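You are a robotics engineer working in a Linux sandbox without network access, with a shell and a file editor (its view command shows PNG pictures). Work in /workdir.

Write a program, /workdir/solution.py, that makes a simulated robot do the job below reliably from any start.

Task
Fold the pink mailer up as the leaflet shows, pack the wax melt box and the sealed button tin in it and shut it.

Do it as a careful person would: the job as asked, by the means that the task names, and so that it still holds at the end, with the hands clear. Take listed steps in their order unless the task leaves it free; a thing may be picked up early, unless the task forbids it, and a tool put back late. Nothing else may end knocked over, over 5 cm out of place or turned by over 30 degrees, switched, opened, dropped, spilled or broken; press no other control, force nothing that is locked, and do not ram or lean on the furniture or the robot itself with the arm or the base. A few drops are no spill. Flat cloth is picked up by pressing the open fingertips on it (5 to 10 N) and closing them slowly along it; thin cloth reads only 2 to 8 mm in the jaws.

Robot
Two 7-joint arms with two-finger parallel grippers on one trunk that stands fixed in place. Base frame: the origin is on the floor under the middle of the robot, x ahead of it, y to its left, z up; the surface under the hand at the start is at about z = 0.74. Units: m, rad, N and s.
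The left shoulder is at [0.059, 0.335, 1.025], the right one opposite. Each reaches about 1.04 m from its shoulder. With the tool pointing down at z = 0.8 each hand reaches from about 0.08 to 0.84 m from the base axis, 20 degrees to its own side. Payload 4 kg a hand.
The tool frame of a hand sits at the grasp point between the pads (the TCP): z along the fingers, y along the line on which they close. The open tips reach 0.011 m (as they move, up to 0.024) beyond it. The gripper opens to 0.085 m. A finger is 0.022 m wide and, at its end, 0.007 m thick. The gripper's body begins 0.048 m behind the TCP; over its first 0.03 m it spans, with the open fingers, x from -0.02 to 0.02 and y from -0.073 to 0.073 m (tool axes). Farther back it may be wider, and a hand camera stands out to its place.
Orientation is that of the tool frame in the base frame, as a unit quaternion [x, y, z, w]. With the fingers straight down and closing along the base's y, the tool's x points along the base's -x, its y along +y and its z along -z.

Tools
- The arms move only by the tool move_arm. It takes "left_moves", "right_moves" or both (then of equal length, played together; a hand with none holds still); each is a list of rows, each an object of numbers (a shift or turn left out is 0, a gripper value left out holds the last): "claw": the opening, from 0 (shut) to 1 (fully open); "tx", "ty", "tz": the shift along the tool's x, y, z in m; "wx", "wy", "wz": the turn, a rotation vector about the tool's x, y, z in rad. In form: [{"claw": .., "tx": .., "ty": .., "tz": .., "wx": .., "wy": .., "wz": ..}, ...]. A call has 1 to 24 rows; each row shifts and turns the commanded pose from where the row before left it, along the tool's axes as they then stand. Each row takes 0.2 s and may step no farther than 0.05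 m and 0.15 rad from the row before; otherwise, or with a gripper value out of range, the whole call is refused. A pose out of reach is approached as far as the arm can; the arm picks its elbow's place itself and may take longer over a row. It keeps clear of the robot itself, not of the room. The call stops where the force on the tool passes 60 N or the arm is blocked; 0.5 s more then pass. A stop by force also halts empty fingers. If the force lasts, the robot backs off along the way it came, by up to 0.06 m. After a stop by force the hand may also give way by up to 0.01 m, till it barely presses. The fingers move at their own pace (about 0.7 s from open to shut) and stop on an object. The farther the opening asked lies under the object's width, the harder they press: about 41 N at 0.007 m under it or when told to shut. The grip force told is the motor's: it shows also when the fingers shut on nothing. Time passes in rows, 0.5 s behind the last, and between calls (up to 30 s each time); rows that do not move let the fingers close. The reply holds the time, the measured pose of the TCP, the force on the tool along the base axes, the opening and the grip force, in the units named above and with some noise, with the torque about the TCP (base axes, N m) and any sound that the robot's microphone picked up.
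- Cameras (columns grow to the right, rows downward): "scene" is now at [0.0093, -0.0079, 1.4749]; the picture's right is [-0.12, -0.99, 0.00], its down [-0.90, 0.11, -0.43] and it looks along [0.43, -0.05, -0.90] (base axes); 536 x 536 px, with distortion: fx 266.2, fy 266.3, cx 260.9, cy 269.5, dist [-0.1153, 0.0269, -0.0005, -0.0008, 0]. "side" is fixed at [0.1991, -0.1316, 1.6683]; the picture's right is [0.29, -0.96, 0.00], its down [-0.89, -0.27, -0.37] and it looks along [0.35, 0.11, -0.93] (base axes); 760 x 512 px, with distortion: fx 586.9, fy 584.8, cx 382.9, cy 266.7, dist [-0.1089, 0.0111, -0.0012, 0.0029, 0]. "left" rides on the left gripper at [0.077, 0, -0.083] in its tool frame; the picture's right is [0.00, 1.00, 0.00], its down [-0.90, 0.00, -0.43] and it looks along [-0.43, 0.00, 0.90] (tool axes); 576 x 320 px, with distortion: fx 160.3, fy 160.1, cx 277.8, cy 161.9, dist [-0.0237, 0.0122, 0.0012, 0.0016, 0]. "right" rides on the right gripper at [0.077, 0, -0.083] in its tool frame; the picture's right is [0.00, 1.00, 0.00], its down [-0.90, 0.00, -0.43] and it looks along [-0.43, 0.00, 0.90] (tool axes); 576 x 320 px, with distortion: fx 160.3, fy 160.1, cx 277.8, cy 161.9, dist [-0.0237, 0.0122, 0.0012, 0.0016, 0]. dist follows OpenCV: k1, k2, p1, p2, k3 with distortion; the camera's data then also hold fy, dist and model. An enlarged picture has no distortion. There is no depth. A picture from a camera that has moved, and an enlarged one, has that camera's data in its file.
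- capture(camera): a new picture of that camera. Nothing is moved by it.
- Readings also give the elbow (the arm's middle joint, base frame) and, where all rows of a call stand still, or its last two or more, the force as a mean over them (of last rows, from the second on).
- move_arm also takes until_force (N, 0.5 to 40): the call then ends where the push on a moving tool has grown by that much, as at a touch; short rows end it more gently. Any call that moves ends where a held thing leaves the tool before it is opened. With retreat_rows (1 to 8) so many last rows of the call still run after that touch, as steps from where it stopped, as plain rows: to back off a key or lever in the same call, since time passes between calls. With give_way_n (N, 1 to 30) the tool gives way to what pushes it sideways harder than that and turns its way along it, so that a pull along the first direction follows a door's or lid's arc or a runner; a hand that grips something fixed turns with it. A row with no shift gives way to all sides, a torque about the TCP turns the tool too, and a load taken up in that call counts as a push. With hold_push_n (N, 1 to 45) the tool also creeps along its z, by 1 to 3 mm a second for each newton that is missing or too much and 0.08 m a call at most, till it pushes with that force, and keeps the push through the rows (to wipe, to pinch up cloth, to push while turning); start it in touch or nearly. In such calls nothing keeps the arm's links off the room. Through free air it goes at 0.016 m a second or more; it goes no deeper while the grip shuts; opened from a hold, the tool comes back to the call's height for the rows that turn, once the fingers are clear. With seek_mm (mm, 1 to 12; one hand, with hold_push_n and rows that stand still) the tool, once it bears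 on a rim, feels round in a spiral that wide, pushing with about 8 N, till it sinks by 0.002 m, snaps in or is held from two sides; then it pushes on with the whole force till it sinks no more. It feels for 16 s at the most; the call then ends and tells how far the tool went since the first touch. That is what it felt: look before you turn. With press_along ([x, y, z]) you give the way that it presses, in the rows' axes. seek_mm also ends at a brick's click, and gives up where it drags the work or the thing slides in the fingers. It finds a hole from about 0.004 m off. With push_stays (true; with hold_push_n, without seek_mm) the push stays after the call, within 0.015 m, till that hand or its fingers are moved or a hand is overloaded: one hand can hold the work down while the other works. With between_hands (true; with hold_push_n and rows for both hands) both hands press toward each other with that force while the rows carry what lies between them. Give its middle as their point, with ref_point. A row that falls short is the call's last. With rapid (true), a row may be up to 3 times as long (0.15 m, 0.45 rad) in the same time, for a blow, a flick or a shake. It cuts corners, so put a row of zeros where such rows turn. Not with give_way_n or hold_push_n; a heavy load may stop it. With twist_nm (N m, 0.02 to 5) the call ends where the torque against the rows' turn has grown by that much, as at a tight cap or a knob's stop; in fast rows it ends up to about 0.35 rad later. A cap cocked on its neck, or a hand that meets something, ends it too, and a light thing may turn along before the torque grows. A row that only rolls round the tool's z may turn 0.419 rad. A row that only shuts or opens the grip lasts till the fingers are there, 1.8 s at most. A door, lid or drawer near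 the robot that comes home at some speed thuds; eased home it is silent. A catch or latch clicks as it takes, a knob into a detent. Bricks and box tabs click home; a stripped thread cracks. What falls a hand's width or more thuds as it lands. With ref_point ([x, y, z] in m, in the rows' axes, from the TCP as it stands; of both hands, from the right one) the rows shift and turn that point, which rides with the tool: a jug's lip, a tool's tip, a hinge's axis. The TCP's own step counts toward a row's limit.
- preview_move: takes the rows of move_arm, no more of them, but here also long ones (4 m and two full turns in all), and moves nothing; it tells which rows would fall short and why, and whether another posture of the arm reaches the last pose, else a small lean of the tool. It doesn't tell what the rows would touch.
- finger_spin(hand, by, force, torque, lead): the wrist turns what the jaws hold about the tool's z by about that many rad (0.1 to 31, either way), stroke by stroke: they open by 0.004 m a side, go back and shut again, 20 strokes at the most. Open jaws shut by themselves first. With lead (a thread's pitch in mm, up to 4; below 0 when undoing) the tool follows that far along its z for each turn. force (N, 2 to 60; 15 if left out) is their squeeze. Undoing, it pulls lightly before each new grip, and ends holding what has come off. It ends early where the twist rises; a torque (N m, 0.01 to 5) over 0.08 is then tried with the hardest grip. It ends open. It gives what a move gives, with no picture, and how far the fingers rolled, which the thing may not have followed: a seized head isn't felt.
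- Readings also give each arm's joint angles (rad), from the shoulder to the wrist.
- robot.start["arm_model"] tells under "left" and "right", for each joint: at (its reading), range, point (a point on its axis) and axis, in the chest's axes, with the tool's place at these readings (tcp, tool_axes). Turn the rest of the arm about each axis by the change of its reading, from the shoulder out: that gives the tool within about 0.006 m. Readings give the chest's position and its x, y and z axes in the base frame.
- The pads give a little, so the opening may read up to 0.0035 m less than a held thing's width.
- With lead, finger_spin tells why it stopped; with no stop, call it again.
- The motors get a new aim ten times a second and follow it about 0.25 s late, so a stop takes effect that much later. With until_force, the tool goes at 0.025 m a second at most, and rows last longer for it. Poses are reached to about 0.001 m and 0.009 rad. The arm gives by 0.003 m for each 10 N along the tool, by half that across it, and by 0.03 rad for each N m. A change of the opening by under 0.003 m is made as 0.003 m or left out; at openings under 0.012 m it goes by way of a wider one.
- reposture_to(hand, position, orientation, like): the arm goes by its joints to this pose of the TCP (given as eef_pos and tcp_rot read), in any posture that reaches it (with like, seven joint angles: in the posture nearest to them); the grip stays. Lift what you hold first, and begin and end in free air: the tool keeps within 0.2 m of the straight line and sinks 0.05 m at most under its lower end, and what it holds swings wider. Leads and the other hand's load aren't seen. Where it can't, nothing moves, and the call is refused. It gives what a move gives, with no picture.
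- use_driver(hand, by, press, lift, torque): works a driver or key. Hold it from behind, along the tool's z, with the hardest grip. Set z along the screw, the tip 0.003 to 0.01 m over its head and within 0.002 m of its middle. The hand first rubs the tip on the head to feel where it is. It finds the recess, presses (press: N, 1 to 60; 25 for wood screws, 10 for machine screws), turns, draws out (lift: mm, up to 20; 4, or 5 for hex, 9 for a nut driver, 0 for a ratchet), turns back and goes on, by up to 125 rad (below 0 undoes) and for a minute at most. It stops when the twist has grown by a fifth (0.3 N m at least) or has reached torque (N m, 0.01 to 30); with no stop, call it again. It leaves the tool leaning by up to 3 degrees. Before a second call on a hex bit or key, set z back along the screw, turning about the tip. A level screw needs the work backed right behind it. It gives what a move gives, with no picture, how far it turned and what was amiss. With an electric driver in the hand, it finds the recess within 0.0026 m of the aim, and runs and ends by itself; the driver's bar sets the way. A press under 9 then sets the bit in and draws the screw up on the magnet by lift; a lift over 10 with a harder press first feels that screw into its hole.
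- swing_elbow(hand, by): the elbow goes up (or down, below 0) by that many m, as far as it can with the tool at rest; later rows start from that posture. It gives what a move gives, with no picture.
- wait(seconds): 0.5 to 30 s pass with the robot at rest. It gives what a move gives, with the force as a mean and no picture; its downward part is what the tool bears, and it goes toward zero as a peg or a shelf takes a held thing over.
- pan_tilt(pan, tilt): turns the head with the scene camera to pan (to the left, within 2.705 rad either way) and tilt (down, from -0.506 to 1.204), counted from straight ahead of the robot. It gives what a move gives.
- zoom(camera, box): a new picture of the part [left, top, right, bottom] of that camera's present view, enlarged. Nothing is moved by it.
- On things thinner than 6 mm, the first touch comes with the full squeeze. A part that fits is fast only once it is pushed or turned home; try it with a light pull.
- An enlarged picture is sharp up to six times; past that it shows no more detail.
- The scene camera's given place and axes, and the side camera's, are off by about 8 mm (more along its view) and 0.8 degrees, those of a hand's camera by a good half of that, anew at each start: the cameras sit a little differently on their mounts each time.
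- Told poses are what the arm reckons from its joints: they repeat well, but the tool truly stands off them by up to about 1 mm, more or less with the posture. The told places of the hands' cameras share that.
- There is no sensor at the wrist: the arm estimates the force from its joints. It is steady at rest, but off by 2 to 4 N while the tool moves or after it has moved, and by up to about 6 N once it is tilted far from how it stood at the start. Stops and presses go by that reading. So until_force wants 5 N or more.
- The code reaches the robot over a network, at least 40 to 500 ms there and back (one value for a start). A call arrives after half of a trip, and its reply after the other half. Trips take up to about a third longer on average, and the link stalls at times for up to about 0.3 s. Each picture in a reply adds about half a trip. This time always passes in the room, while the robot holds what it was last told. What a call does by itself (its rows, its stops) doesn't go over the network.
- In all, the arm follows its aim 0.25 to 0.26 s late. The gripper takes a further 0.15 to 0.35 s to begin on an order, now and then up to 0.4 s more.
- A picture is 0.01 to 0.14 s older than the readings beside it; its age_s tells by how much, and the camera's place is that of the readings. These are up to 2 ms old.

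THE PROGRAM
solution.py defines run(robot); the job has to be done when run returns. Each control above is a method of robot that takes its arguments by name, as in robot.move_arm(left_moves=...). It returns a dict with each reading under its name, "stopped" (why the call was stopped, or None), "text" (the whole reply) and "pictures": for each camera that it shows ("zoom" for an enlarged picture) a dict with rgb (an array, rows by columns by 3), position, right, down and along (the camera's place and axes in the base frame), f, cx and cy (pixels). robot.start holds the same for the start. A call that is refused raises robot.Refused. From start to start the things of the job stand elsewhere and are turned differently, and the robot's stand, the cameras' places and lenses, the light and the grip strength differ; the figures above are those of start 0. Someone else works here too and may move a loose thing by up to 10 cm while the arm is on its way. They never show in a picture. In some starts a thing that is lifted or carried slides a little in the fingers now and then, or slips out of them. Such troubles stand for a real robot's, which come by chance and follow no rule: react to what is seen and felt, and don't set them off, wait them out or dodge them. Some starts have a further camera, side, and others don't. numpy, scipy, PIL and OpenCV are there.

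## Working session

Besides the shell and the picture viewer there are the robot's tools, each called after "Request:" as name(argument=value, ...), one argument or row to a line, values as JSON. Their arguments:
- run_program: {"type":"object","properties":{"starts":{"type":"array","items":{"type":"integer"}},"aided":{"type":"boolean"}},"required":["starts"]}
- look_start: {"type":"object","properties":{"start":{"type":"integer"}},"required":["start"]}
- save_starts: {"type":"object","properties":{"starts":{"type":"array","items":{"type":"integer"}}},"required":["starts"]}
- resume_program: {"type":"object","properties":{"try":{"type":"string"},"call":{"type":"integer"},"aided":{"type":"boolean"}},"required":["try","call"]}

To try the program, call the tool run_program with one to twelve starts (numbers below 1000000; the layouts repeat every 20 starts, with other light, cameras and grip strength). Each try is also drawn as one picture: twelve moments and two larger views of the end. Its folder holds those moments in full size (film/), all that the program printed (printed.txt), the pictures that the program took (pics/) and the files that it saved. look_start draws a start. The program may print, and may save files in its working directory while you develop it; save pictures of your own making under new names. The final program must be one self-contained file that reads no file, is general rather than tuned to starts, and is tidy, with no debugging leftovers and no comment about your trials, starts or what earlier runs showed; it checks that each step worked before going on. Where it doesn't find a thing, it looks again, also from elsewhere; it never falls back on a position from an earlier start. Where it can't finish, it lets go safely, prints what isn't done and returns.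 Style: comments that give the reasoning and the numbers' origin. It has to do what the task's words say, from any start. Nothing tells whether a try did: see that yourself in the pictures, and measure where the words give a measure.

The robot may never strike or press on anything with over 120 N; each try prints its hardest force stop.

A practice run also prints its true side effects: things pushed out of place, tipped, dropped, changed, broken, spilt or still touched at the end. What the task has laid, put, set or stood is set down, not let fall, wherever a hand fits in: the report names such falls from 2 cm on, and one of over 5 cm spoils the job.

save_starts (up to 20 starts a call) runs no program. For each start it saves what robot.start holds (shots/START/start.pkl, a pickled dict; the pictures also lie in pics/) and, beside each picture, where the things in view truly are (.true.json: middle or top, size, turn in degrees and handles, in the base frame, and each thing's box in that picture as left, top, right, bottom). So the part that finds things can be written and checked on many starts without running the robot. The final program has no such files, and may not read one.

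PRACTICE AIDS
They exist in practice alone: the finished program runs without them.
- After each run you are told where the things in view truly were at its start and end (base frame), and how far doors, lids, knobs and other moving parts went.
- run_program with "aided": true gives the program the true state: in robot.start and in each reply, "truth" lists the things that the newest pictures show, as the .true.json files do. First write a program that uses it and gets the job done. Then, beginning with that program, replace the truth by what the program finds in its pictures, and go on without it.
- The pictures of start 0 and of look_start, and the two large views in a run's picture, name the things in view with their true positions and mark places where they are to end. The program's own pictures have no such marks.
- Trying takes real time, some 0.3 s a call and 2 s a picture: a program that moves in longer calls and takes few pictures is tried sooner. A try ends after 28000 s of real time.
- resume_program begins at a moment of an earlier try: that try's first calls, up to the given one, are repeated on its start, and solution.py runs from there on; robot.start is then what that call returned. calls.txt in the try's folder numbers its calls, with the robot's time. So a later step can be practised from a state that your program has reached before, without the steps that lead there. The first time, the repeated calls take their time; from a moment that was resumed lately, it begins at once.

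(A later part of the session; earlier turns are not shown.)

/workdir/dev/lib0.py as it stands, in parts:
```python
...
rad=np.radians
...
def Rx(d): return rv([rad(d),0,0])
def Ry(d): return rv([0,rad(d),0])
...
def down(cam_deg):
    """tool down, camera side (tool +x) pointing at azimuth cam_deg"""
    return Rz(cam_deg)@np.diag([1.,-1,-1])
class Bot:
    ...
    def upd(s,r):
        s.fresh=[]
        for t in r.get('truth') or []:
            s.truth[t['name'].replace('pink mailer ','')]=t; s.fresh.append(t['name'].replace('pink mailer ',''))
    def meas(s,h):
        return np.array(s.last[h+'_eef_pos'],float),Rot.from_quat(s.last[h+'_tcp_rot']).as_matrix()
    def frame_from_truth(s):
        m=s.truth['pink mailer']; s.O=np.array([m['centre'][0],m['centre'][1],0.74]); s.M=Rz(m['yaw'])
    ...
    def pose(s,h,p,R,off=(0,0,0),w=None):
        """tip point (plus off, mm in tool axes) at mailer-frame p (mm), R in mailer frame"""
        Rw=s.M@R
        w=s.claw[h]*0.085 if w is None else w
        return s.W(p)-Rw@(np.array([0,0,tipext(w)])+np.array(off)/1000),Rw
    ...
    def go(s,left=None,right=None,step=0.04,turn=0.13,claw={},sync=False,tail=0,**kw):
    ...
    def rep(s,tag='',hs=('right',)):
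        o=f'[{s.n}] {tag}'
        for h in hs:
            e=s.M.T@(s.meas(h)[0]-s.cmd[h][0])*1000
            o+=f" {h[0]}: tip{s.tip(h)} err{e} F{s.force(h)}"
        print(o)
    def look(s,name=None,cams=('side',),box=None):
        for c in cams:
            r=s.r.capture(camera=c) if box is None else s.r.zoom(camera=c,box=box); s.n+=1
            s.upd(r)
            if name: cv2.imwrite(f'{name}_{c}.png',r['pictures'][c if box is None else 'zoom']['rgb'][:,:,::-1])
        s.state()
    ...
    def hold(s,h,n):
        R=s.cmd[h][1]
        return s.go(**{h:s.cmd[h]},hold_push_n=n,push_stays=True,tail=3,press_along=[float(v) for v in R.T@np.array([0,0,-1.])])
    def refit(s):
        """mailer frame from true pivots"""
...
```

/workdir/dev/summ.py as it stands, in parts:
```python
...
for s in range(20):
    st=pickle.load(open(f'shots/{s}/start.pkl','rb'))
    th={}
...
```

Request:
run_program(
  starts=[0],
  aided=true,
)

```text
start 0: the program ran to its end; ended at 74 s after 38 calls; force stops 0; side effects: none; picture: runs/013_start0/film.png
truly, at the start (base frame, m): pink mailer middle [0.445, -0.039, 0.741], turned -104.0 degrees; wax melt box middle [0.638, 0.145, 0.748], turned -112.0 degrees; pink mailer inside top [0.449, -0.04, 0.743], turned -104.0 degrees; sealed button tin middle [0.599, -0.323, 0.748], turned -141.0 degrees; pink mailer right back ear middle [0.5, -0.168, 0.741], turned to 0.0 degrees (shut 90.0, open 0.0); pink mailer right inner wall middle [0.399, -0.231, 0.741], turned to 0.0 degrees (shut 90.0, open 0.0); pink mailer right wall top middle [0.407, -0.196, 0.741], turned to 0.0 degrees (shut 90.0, open 0.0); pink mailer right outer wall middle [0.416, -0.161, 0.741], turned to -0.0 degrees (shut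 90.0, open 0.0); pink mailer right lid wing middle [0.584, -0.181, 0.741], turned to 0.0 degrees (shut 90.0, open 0.0); pink mailer right front ear middle [0.338, -0.129, 0.741], turned to -0.0 degrees (shut 90.0, open 0.0); pink mailer back wall middle [0.528, -0.059, 0.741], turned to -0.0 degrees (shut 90.0, open 0.0); pink mailer left inner wall middle [0.492, 0.153, 0.741], turned to 0.0 degrees (shut 90.0, open 0.0); pink mailer left wall top middle [0.484, 0.118, 0.741], turned to 0.0 degrees (shut 90.0, open 0.0); pink mailer left front ear middle [0.391, 0.091, 0.741], turned to -0.0 degrees (shut 90.0, open 0.0); pink mailer lid middle [0.609, -0.079, 0.741], turned to -0.0 degrees (shut 90.0, open 0.0); pink mailer left outer wall middle [0.475, 0.084, 0.741], turned to -0.0 degrees (shut 90.0, open 0.0)
truly, at the end (base frame, m): pink mailer middle [0.445, -0.039, 0.741], turned -104.0 degrees; wax melt box middle [0.638, 0.145, 0.748], turned -112.0 degrees; pink mailer inside top [0.449, -0.04, 0.743], turned -104.0 degrees; sealed button tin middle [0.599, -0.323, 0.748], turned -141.0 degrees; pink mailer back wall middle [0.528, -0.059, 0.741], turned to -0.0 degrees (shut 90.0, open 0.0); pink mailer left inner wall middle [0.492, 0.153, 0.741], turned to 0.0 degrees (shut 90.0, open 0.0); pink mailer front wall middle [0.363, -0.019, 0.741], turned to 0.0 degrees (shut 90.0, open 0.0); pink mailer left wall top middle [0.484, 0.118, 0.741], turned to 0.0 degrees (shut 90.0, open 0.0); pink mailer left outer wall middle [0.475, 0.084, 0.741], turned to -0.0 degrees (shut 90.0, open 0.0); pink mailer left front ear middle [0.391, 0.091, 0.741], turned to -0.0 degrees (shut 90.0, open 0.0); pink mailer right outer wall middle [0.416, -0.161, 0.741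], turned to -0.0 degrees (shut 90.0, open 0.0); pink mailer left back ear middle [0.553, 0.051, 0.741], turned to 0.0 degrees (shut 90.0, open 0.0); pink mailer right back ear middle [0.5, -0.168, 0.741], turned to 0.0 degrees (shut 90.0, open 0.0); pink mailer right front ear middle [0.338, -0.129, 0.741], turned to -0.0 degrees (shut 90.0, open 0.0); pink mailer right wall top middle [0.407, -0.196, 0.741], turned to 0.0 degrees (shut 90.0, open 0.0); pink mailer lid middle [0.609, -0.079, 0.741], turned to -0.0 degrees (shut 90.0, open 0.0)
truly, parts that move: pink mailer right back ear turns from 90 (shut) to 0 (open) degrees: 0 at the start, 0 to 0 on the way, 0 at the end; pink mailer right inner wall turns from 90 (shut) to 0 (open) degrees: 0 at the start, 0 to 0 on the way, 0 at the end; pink mailer right wall top turns from 90 (shut) to 0 (open) degrees: 0 at the start, 0 to 0 on the way, 0 at the end; pink mailer right outer wall turns from 90 (shut) to 0 (open) degrees: -0 at the start, -0 to -0 on the way, -0 at the end; pink mailer right lid wing turns from 90 (shut) to 0 (open) degrees: 0 at the start, 0 to 0 on the way, 0 at the end; pink mailer right front ear turns from 90 (shut) to 0 (open) degrees: -0 at the start, -0 to -0 on the way, -0 at the end; pink mailer back wall turns from 90 (shut) to 0 (open) degrees: -0 at the start, -0 to -0 on the way, -0 at the end; pink mailer left inner wall turns from 90 (shut) to 0 (open) degrees: 0 at the start, 0 to 0 on the way, 0 at the end
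back 2 [-1.2  0.1 -2.6]
back 5 [-0.8  0.2 -4.7]
back 8 [-5.9 -0.3 -7.6]
back 11 [ -7.6  -0.1 -11.7]
back 15 [ -7.3  -0.1 -14.8]
back 20 [ -7.5   0.1 -20. ]
back 26 [ -7.3   0.2 -25.8]
back 33 [ -8.4  -0.3 -33. ]
back 42 [-13.6   0.4 -41. ]
side 2 [-6.   0.6 -2.7]
side 8 [-6.1 -0.7 -7.3]
side 20 [ -6.1   0.4 -20.6]
side 33 [ -5.8  -0.7 -33.4]
side 42 [ -7.5   0.1 -40.6]
   mailer [ -5. -39.   1.] -104.0 0 {}
   mailer [ -5. -39.   1.] -104.0 0 {}
   mailer [ -5. -39.   1.] -104.0 0 {}
```

```bash
cd /workdir/runs/013_start0; python3 -c "
import cv2,numpy as np
a=[cv2.imread(n) for n in ['g_left.png','gz_left.png','go_left.png']]
cv2.imwrite('/workdir/dev/v.png',np.hstack([cv2.resize(x,(640,356)) for x in a]))"
```

```text
(no output)
```

View /workdir/dev/v.png

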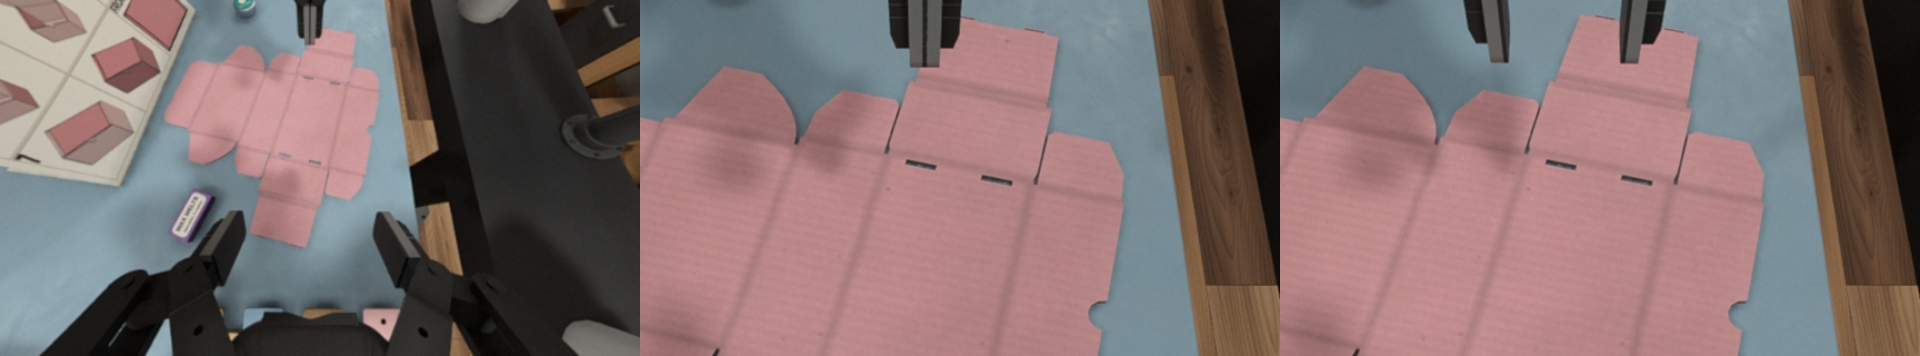

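```bash
cd /workdir; cat > dev/cam.py <<'E'
import numpy as np, cv2
def project(p,P):
    d=P-np.array(p['position']); z=d@np.array(p['along']); z=np.maximum(z,1e-3)
    x=d@np.array(p['right'])/z; y=d@np.array(p['down'])/z
    k=p.get('dist')
    if k is not None:
        r2=np.minimum(x*x+y*y,4); g=1+k[0]*r2+k[1]*r2*r2
        x,y=x*g+2*k[2]*x*y+k[3]*(r2+2*x*x),y*g+k[2]*(r2+2*y*y)+2*k[3]*x*y
    return np.stack([x*p['f']+p['cx'],y*p.get('fy',p['f'])+p['cy']],-1)
E
cat > dev/top.py <<'E'
import pickle,sys; sys.path.insert(0,'dev')
from cam import *
S=420
Y,X=np.meshgrid(np.arange(0.55,-0.5,-1/S),np.arange(0.95,0.15,-1/S))
P=np.stack([X,Y,X*0+0.74],-1); ims=[]
for s in range(20):
    p=pickle.load(open(f'shots/{s}/start.pkl','rb'))['pictures']['scene']
    uv=project(p,P).astype('f4'); im=cv2.remap(p['rgb'],uv[...,0],uv[...,1],cv2.INTER_CUBIC)
    for x in (0.3,0.5,0.7): cv2.line(im,(0,int((0.95-x)*S)),(500,int((0.95-x)*S)),(255,255,0),1)
    cv2.line(im,(int(0.55*S),0),(int(0.55*S),500),(255,255,0),1)
    cv2.putText(im,str(s),(5,25),0,0.9,(255,0,0),2); ims.append(im)
cv2.imwrite('dev/v.png',np.vstack([np.hstack(ims[r*4:r*4+4]) for r in range(5)])[:,:,::-1])
E
python3 dev/top.py
```

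```text
(no output)
```

View /workdir/dev/v.png

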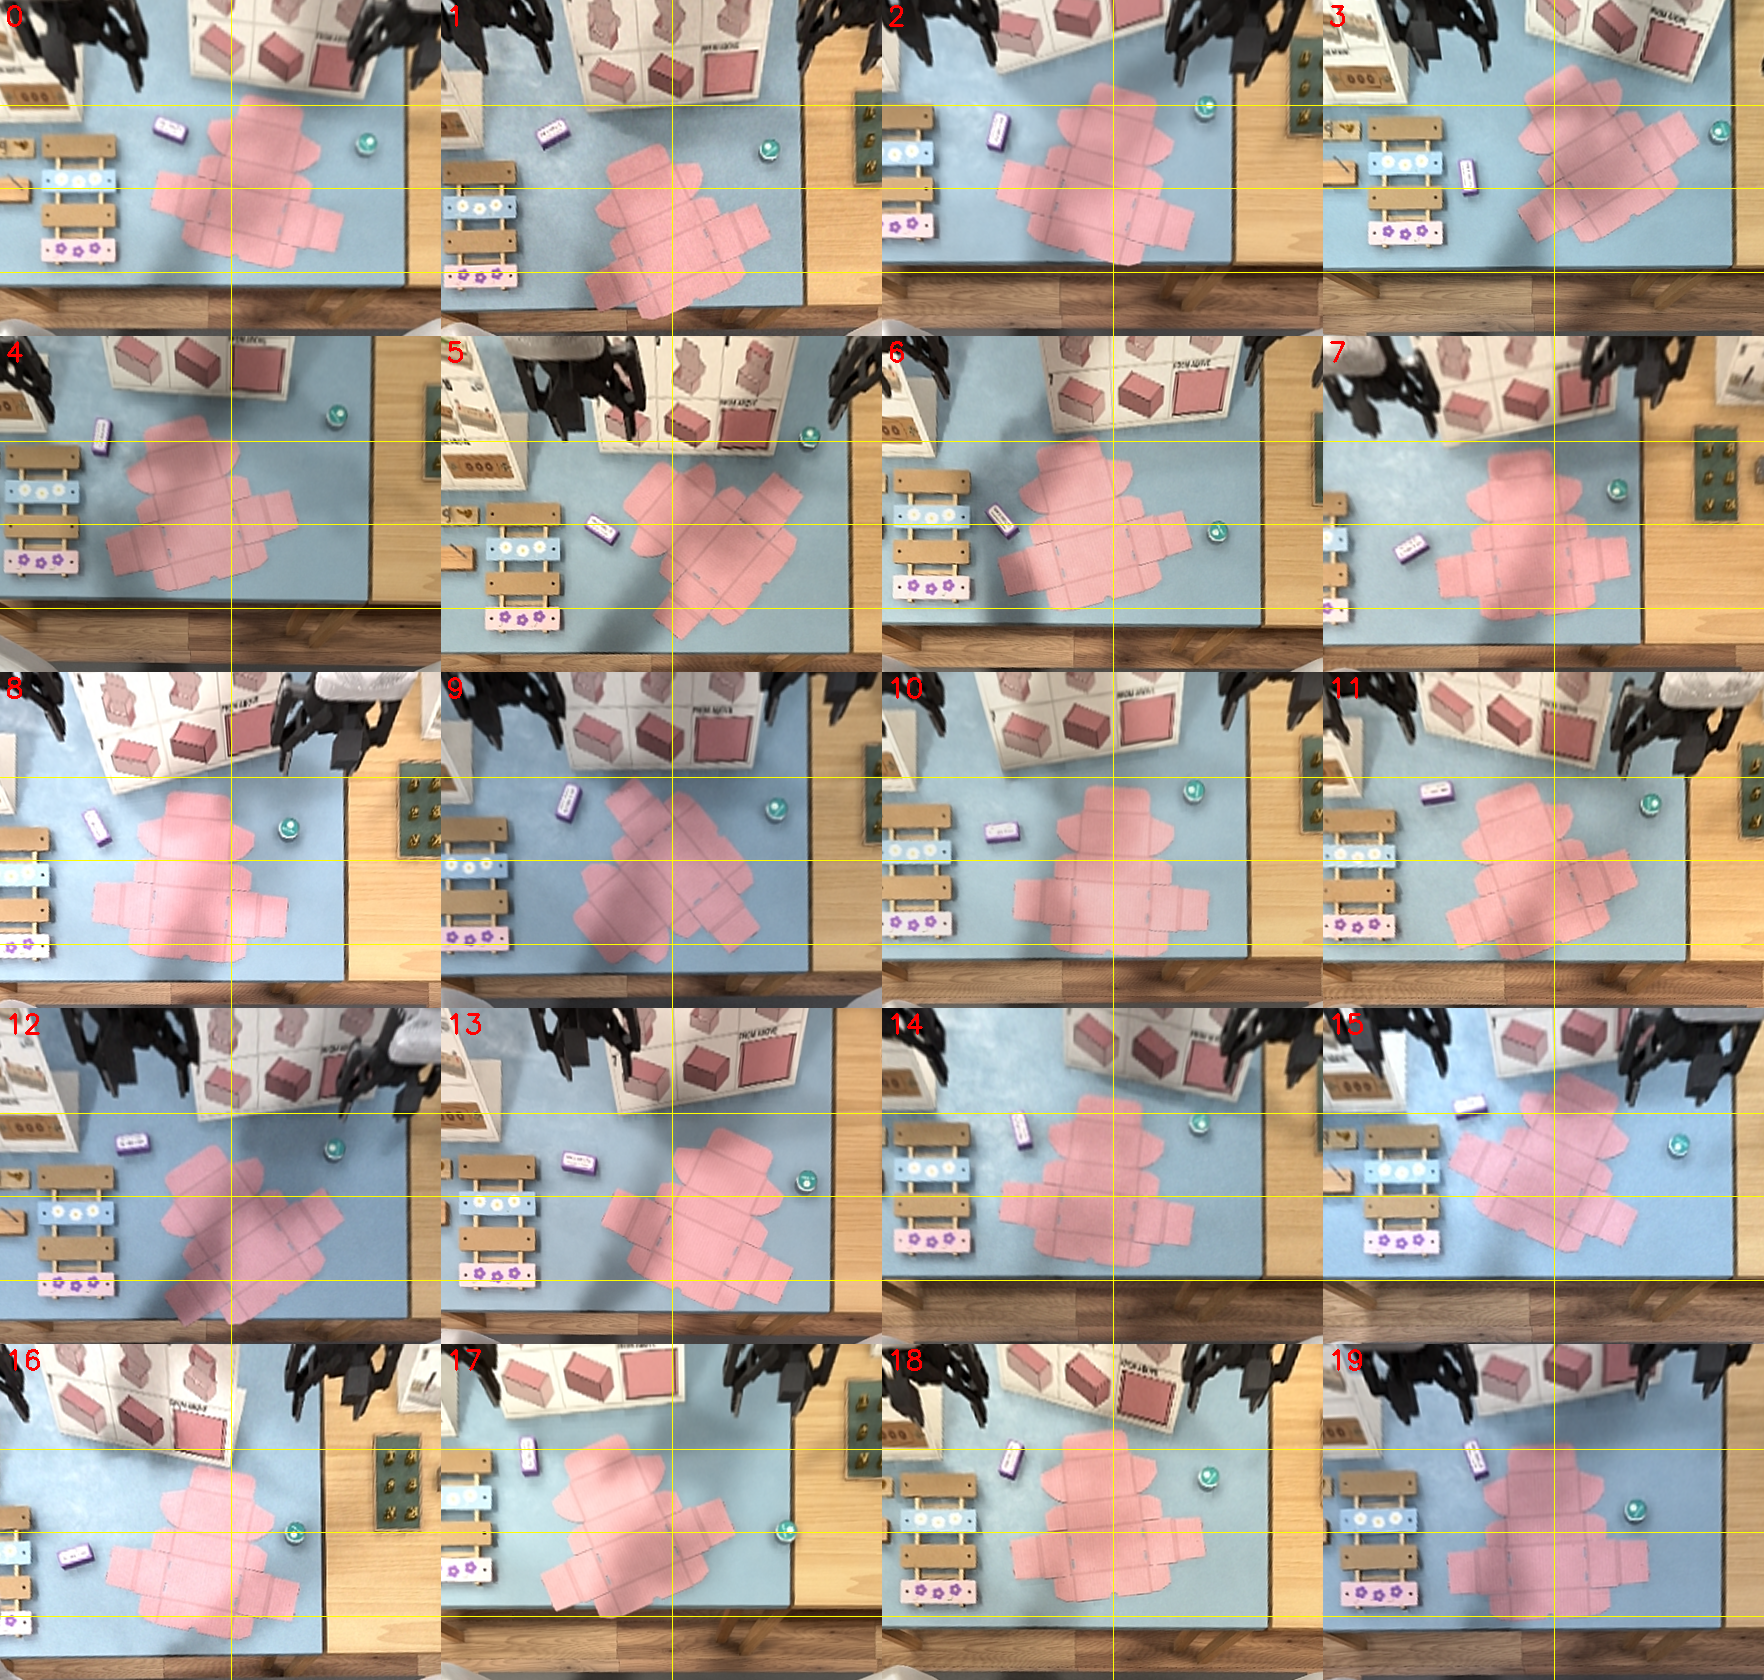

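```bash
cd /workdir; cat >> dev/lib0.py <<'E'
def unhold(b,h,up=35):
    p,R=b.meas(h); b.cmd[h]=(p,R)
    for _ in range(3):
        r=b.go(**{h:(p+[0,0,up/1000],R)},step=0.012)
        b.cmd[h]=b.meas(h)
        if b.cmd[h][0][2]>p[2]+0.012: break
def ang(b,*names):
    r=b.r.zoom(camera='side',box=[230,150,560,450]); b.n+=1; b.upd(r)
    return [b.truth[n]['now'] if n in b.fresh else None for n in names]
E
cat > dev/e1.py <<'E'
def run(robot):
    b=Bot(robot); b.look(); b.frame_from_truth(); b.refit()
    RL=Ry(-40)@down(0); X=40
    unhold(b,'left')
    RR=Rx(30)@down(-90)
    b.go(left=[b.pose('left',[-72,25,35],RL),b.pose('left',[-72,25,11],RL)],right=b.pose('right',[X,-150,40],RR))
    b.hold('left',20); b.rep('hold',('left',))
    b.look(); b.refit()
    b.go(right=[b.pose('right',[X,-135,7],RR),b.pose('right',[X,-122,7],RR)],step=0.01); b.rep('under')
    def at(a,side=1):
        r=54 if side>0 else 52; t=1.5*side
        c=np.array([X,-52.6-r*np.cos(rad(a))-t*np.sin(rad(a)),1.5+r*np.sin(rad(a))-t*np.cos(rad(a))])
        if side>0:
            # below 60 degrees the wall's edge lies on the finger's side
            if a<60: return b.pose('right',[X,-52.6-65*np.cos(rad(a))-t*np.sin(rad(a)),1.5+65*np.sin(rad(a))-t*np.cos(rad(a))],RR,off=(-11,0,-11))
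            return b.pose('right',c,RR,off=(-11,0,0))
        return b.pose('right',c,down(-90),off=(11,0,0))
    a0=15
    for a,back,w in ((60,20,0),(90,40,0),(90,40,15),(120,60,0),(120,60,0),(150,80,0)):
        b.go(right=[at(x) for x in np.arange(a0,a+1,5)],step=0.01,tail=3); b.rep(a)
        if w: b.r.wait(seconds=w)
        m=ang(b,'front wall')
        b.go(right=[at(x) for x in np.arange(a,back-1,-10)],step=0.02)
        print('  ',m,'->',ang(b,'front wall')); a0=back
    b.go(right=[b.pose('right',[X,-80,90],RR),b.pose('right',[X,-15,90],down(-90)),b.pose('right',[X,-15,50],down(-90))])
    a0=120
    for a,back in ((70,115),(50,105),(35,95)):
        b.go(right=[at(x,-1) for x in np.arange(a0,a-1,-5)],step=0.01,tail=3); b.rep(a)
        m=ang(b,'front wall')
        b.go(right=[at(x,-1) for x in np.arange(a,back+1,5)],step=0.02)
        print('  ',m,'->',ang(b,'front wall')); a0=back
E
cat dev/lib0.py dev/e1.py > solution.py
```

```text
(no output)
```

Request:
resume_program(
  try="runs/010_start0",
  call=14,
  aided=true,
)

```text
start 0: the program ran to its end; ended at 121 s after 45 calls; force stops 0; side effects: order box is still touched; picture: runs/014_start0/film.png
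truly, at the start (base frame, m): pink mailer middle [0.445, -0.039, 0.741], turned -104.0 degrees; wax melt box middle [0.638, 0.145, 0.748], turned -112.0 degrees; pink mailer inside top [0.449, -0.04, 0.743], turned -104.0 degrees; sealed button tin middle [0.599, -0.323, 0.748], turned -141.0 degrees; pink mailer right back ear middle [0.5, -0.168, 0.741], turned to 0.0 degrees (shut 90.0, open 0.0); pink mailer right inner wall middle [0.399, -0.231, 0.741], turned to 0.0 degrees (shut 90.0, open 0.0); pink mailer right wall top middle [0.407, -0.196, 0.741], turned to 0.0 degrees (shut 90.0, open 0.0); pink mailer right outer wall middle [0.416, -0.161, 0.741], turned to -0.0 degrees (shut 90.0, open 0.0); pink mailer right lid wing middle [0.584, -0.181, 0.741], turned to 0.0 degrees (shut 90.0, open 0.0); pink mailer right front ear middle [0.338, -0.129, 0.741], turned to -0.0 degrees (shut 90.0, open 0.0); pink mailer back wall middle [0.528, -0.059, 0.741], turned to -0.0 degrees (shut 90.0, open 0.0); pink mailer left inner wall middle [0.492, 0.153, 0.741], turned to 0.0 degrees (shut 90.0, open 0.0); pink mailer left wall top middle [0.484, 0.118, 0.741], turned to 0.0 degrees (shut 90.0, open 0.0); pink mailer left front ear middle [0.391, 0.091, 0.741], turned to -0.0 degrees (shut 90.0, open 0.0); pink mailer lid middle [0.609, -0.079, 0.741], turned to -0.0 degrees (shut 90.0, open 0.0); pink mailer left outer wall middle [0.475, 0.084, 0.741], turned to -0.0 degrees (shut 90.0, open 0.0)
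truly, at the end (base frame, m): pink mailer middle [0.456, -0.044, 0.741], turned -100.0 degrees; wax melt box middle [0.638, 0.145, 0.748], turned -112.0 degrees; pink mailer inside top [0.46, -0.045, 0.743], turned -100.0 degrees; sealed button tin middle [0.599, -0.323, 0.748], turned -141.0 degrees; pink mailer left outer wall middle [0.479, 0.08, 0.742], turned to 0.5 degrees (shut 90.0, open 0.0); pink mailer left back ear middle [0.559, 0.052, 0.742], turned to 0.5 degrees (shut 90.0, open 0.0); pink mailer front wall middle [0.386, -0.031, 0.767], turned to 52.6 degrees (shut 90.0, open 0.0); pink mailer left wall top middle [0.485, 0.115, 0.742], turned to -0.0 degrees (shut 90.0, open 0.0); pink mailer right front ear middle [0.366, -0.142, 0.766], turned to -1.4 degrees (shut 90.0, open 0.0); pink mailer back wall middle [0.54, -0.059, 0.741], turned to 0.0 degrees (shut 90.0, open 0.0); pink mailer left front ear middle [0.404, 0.08, 0.764], turned to -7.3 degrees (shut 90.0, open 0.0); pink mailer left inner wall middle [0.492, 0.15, 0.742], turned to -0.0 degrees (shut 90.0, open 0.0); pink mailer right outer wall middle [0.434, -0.168, 0.742], turned to 0.0 degrees (shut 90.0, open 0.0); pink mailer left lid wing middle [0.641, 0.03, 0.742], turned to 0.5 degrees (shut 90.0, open 0.0); pink mailer right wall top middle [0.427, -0.203, 0.742], turned to -0.0 degrees (shut 90.0, open 0.0); pink mailer lid middle [0.622, -0.074, 0.741], turned to -0.0 degrees (shut 90.0, open 0.0)
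truly, parts that move: pink mailer right back ear turns from 90 (shut) to 0 (open) degrees: 0 at the start, 0 to 0.1 on the way, 0.1 at the end; pink mailer right inner wall turns from 90 (shut) to 0 (open) degrees: 0 at the start, 0 to 0 on the way, 0 at the end; pink mailer right wall top turns from 90 (shut) to 0 (open) degrees: 0 at the start, 0 to 0 on the way, -0 at the end; pink mailer right outer wall turns from 90 (shut) to 0 (open) degrees: -0 at the start, -0 to 0.8 on the way, 0 at the end; pink mailer right lid wing turns from 90 (shut) to 0 (open) degrees: 0 at the start, 0 to 0 on the way, 0 at the end; pink mailer right front ear turns from 90 (shut) to 0 (open) degrees: -0 at the start, -1.4 to -0 on the way, -1.4 at the end; pink mailer back wall turns from 90 (shut) to 0 (open) degrees: -0 at the start, -0 to -0 on the way, 0 at the end; pink mailer left inner wall turns from 90 (shut) to 0 (open) degrees: 0 at the start, 0 to 0 on the way, -0 at the end
   mailer [452. -42. 741.] -104.0 0 {'front wall': 14.8, 'left outer wall': 0.8, 'right outer wall': 0.8}
   refit shift [-0.4 -0.3  0. ] dyaw 0.1
  STOP stopped in row 3 (left hand): the held thing left the tool; the commanded pose is now the measured one
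[5] hold l: tip[-72.   25.9   9.5] err[0. 0. 0.] F[-2.5 -3.4 19.8]
   mailer [-1.1 -2.1  1. ] -104.0 0 {'front wall': 14.8, 'left outer wall': 0.6, 'right outer wall': 0.6}
   refit shift [-0.7 -2.3  0. ] dyaw -0.1
[7] under r: tip[  39.5 -122.5    7.3] err[-0.4 -0.4  0.3] F[-0.2  1.1  0.6]
[8] 60 r: tip[ 41.1 -91.1  41.2] err[ 1.1 -0.6 -0.8] F[ 0.7 -0.7 -1.5]
   [55.6] -> [27.1]
[12] 90 r: tip[ 40.  -64.5  50.7] err[ 0.  -0.8  0.7] F[-0.1 -0.5  3.4]
   [81.2] -> [41.5]
[16] 90 r: tip[ 39.4 -65.2  50.6] err[-0.5 -1.5  0.6] F[0.3 0.3 1.5]
   [80.1] -> [45.6]
[20] 120 r: tip[ 39.  -37.   44.7] err[-0.8 -0.6  1.2] F[-2.1 -0.9  3.2]
   [110.1] -> [58.2]
[24] 120 r: tip[ 39.6 -37.3  43.6] err[-0.4 -0.9  0.1] F[-1.4 -0.8  2.2]
   [110.3] -> [61.8]
[28] 150 r: tip[ 38.9 -17.9  30.9] err[-0.9 -1.9  6.5] F[ 2.2 -3.8 18.2]
   [135.0] -> [73.8]
[33] 70 r: tip[ 39.5 -58.4  50.6] err[-0.4 -0.5 -0.3] F[-0.7  1.   0.3]
   [59.8] -> [59.8]
[37] 50 r: tip[ 39.8 -74.2  41.6] err[-0.  -0.4 -0.7] F[-2.1  3.   0.9]
   [42.2] -> [57.9]
[41] 35 r: tip[ 40.2 -83.7  32.3] err[ 0.4 -0.4 -0.3] F[-1.6  2.   2. ]
   [29.6] -> [52.6]
```

```bash
cd /workdir; cat > dev/e1.py <<'E'
def run(robot):
    b=Bot(robot); b.look(); b.frame_from_truth(); b.refit()
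    RL=Ry(-15)@Rx(-10)@down(90); X=45
    unhold(b,'left')
    RR=Rx(30)@down(-90)
    b.go(left=[b.pose('left',[-50,40,45],RL),b.pose('left',[-50,40,9],RL)],right=b.pose('right',[X,-150,40],RR),claw={'left':0.5})
    b.hold('left',20); b.rep('hold',('left',))
    b.look(); b.refit()
    b.go(right=[b.pose('right',[X,-135,7],RR),b.pose('right',[X,-122,7],RR)],step=0.01); b.rep('under')
    def at(a,side=1):
        r=54 if side>0 else 52; t=1.5*side
        c=np.array([X,-52.6-r*np.cos(rad(a))-t*np.sin(rad(a)),1.5+r*np.sin(rad(a))-t*np.cos(rad(a))])
        if a<60: return b.pose('right',[X,-52.6-65*np.cos(rad(a))-t*np.sin(rad(a)),1.5+65*np.sin(rad(a))-t*np.cos(rad(a))],RR,off=(-11,0,-11))
        return b.pose('right',c,RR,off=(-11,0,0))
    a0=15
    for a,back,w in ((130,50,0),(150,50,0),(168,50,0),(168,50,20)):
        b.go(right=[at(x) for x in list(np.arange(a0,a,10))+[a]],step=0.012,tail=3); b.rep(a)
        if w: b.r.wait(seconds=w)
        m=ang(b,'front wall')
        b.go(right=[at(x) for x in np.arange(a,back-1,-10)],step=0.02)
        print('  ',m,'->',ang(b,'front wall'),end=' '); a0=back
        b.r.wait(seconds=5); print(ang(b,'front wall'))
E
cat dev/lib0.py dev/e1.py > solution.py
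```

```text
(no output)
```

Request:
resume_program(
  try="runs/010_start0",
  call=14,
  aided=true,
)

```text
start 0: the program ran to its end; ended at 112 s after 32 calls; force stops 0; side effects: order box is still touched; order box back is still touched; picture: runs/015_start0/film.png
truly, at the start (base frame, m): pink mailer middle [0.445, -0.039, 0.741], turned -104.0 degrees; wax melt box middle [0.638, 0.145, 0.748], turned -112.0 degrees; pink mailer inside top [0.449, -0.04, 0.743], turned -104.0 degrees; sealed button tin middle [0.599, -0.323, 0.748], turned -141.0 degrees; pink mailer right back ear middle [0.5, -0.168, 0.741], turned to 0.0 degrees (shut 90.0, open 0.0); pink mailer right inner wall middle [0.399, -0.231, 0.741], turned to 0.0 degrees (shut 90.0, open 0.0); pink mailer right wall top middle [0.407, -0.196, 0.741], turned to 0.0 degrees (shut 90.0, open 0.0); pink mailer right outer wall middle [0.416, -0.161, 0.741], turned to -0.0 degrees (shut 90.0, open 0.0); pink mailer right lid wing middle [0.584, -0.181, 0.741], turned to 0.0 degrees (shut 90.0, open 0.0); pink mailer right front ear middle [0.338, -0.129, 0.741], turned to -0.0 degrees (shut 90.0, open 0.0); pink mailer back wall middle [0.528, -0.059, 0.741], turned to -0.0 degrees (shut 90.0, open 0.0); pink mailer left inner wall middle [0.492, 0.153, 0.741], turned to 0.0 degrees (shut 90.0, open 0.0); pink mailer left wall top middle [0.484, 0.118, 0.741], turned to 0.0 degrees (shut 90.0, open 0.0); pink mailer left front ear middle [0.391, 0.091, 0.741], turned to -0.0 degrees (shut 90.0, open 0.0); pink mailer lid middle [0.609, -0.079, 0.741], turned to -0.0 degrees (shut 90.0, open 0.0); pink mailer left outer wall middle [0.475, 0.084, 0.741], turned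 to -0.0 degrees (shut 90.0, open 0.0)
truly, at the end (base frame, m): pink mailer middle [0.455, -0.057, 0.742], turned -100.0 degrees; wax melt box middle [0.638, 0.145, 0.748], turned -112.0 degrees; pink mailer inside top [0.459, -0.057, 0.743], turned -100.0 degrees; sealed button tin middle [0.599, -0.323, 0.748], turned -141.0 degrees; pink mailer left back ear middle [0.556, 0.04, 0.742], turned to 0.1 degrees (shut 90.0, open 0.0); pink mailer front wall middle [0.406, -0.048, 0.774], turned to 95.7 degrees (shut 90.0, open 0.0); pink mailer back wall middle [0.539, -0.071, 0.741], turned to 0.0 degrees (shut 90.0, open 0.0); pink mailer left outer wall middle [0.476, 0.067, 0.742], turned to 0.0 degrees (shut 90.0, open 0.0); pink mailer right front ear middle [0.373, -0.151, 0.774], turned to -42.1 degrees (shut 90.0, open 0.0); pink mailer left wall top middle [0.482, 0.103, 0.742], turned to 0.0 degrees (shut 90.0, open 0.0); pink mailer left front ear middle [0.409, 0.06, 0.774], turned to -42.1 degrees (shut 90.0, open 0.0); pink mailer left lid wing middle [0.639, 0.019, 0.742], turned to 0.0 degrees (shut 90.0, open 0.0); pink mailer lid middle [0.621, -0.085, 0.742], turned to 0.1 degrees (shut 90.0, open 0.0); pink mailer left inner wall middle [0.488, 0.137, 0.742], turned to -0.0 degrees (shut 90.0, open 0.0); pink mailer right outer wall middle [0.433, -0.181, 0.742], turned to 0.0 degrees (shut 90.0, open 0.0); pink mailer right wall top middle [0.427, -0.216, 0.742], turned to 0.0 degrees (shut 90.0, open 0.0)
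truly, parts that move: pink mailer right back ear turns from 90 (shut) to 0 (open) degrees: 0 at the start, 0 to 0.1 on the way, 0.1 at the end; pink mailer right inner wall turns from 90 (shut) to 0 (open) degrees: 0 at the start, 0 to 0 on the way, 0 at the end; pink mailer right wall top turns from 90 (shut) to 0 (open) degrees: 0 at the start, 0 to 0 on the way, 0 at the end; pink mailer right outer wall turns from 90 (shut) to 0 (open) degrees: -0 at the start, -0 to 1.2 on the way, 0 at the end; pink mailer right lid wing turns from 90 (shut) to 0 (open) degrees: 0 at the start, 0 to 0 on the way, 0 at the end; pink mailer right front ear turns from 90 (shut) to 0 (open) degrees: -0 at the start, -73.7 to -0 on the way, -42.1 at the end; pink mailer back wall turns from 90 (shut) to 0 (open) degrees: -0 at the start, -0 to 6.2 on the way, 0 at the end; pink mailer left inner wall turns from 90 (shut) to 0 (open) degrees: 0 at the start, 0 to 0 on the way, -0 at the end
   mailer [452. -42. 741.] -104.0 0 {'front wall': 14.8, 'left outer wall': 0.8, 'right outer wall': 0.8}
   refit shift [-0.4 -0.3  0. ] dyaw 0.1
  STOP stopped in row 3 (left hand): the held thing left the tool; the commanded pose is now the measured one
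[5] hold l: tip[-51.6  42.5  -0.4] err[0. 0. 0.] F[-1.7 -0.1  5.5]
   mailer [ 9.8 -0.4  2. ] -103.0 0 {'front wall': 14.8}
   refit shift [ 9.8 -0.3  0. ] dyaw 0.7
[7] under r: tip[  44.8 -122.     6.7] err[-0.2  0.  -0.3] F[-0.8  1.3  0.6]
[8] 130 r: tip[ 44.  -30.5  38.4] err[-0.8 -1.9  0.1] F[-1.  -1.8  3.1]
   [120.2] -> [63.9] [63.9]
[13] 150 r: tip[ 44.  -16.6  27.3] err[-0.9 -0.5  3. ] F[-2.  -1.1  9.4]
   [140.5] -> [75.9] [75.9]
[18] 168 r: tip[ 44.1 -11.1  19.5] err[-0.7 -1.5 10.8] F[ 1.6 -4.8 30. ]
   [155.3] -> [86.1] [86.1]
[23] 168 r: tip[ 44.4 -11.1  16.3] err[-0.4 -1.4  7.6] F[ 1.1 -3.9 24.3]
   [159.7] -> [95.7] [95.7]
```

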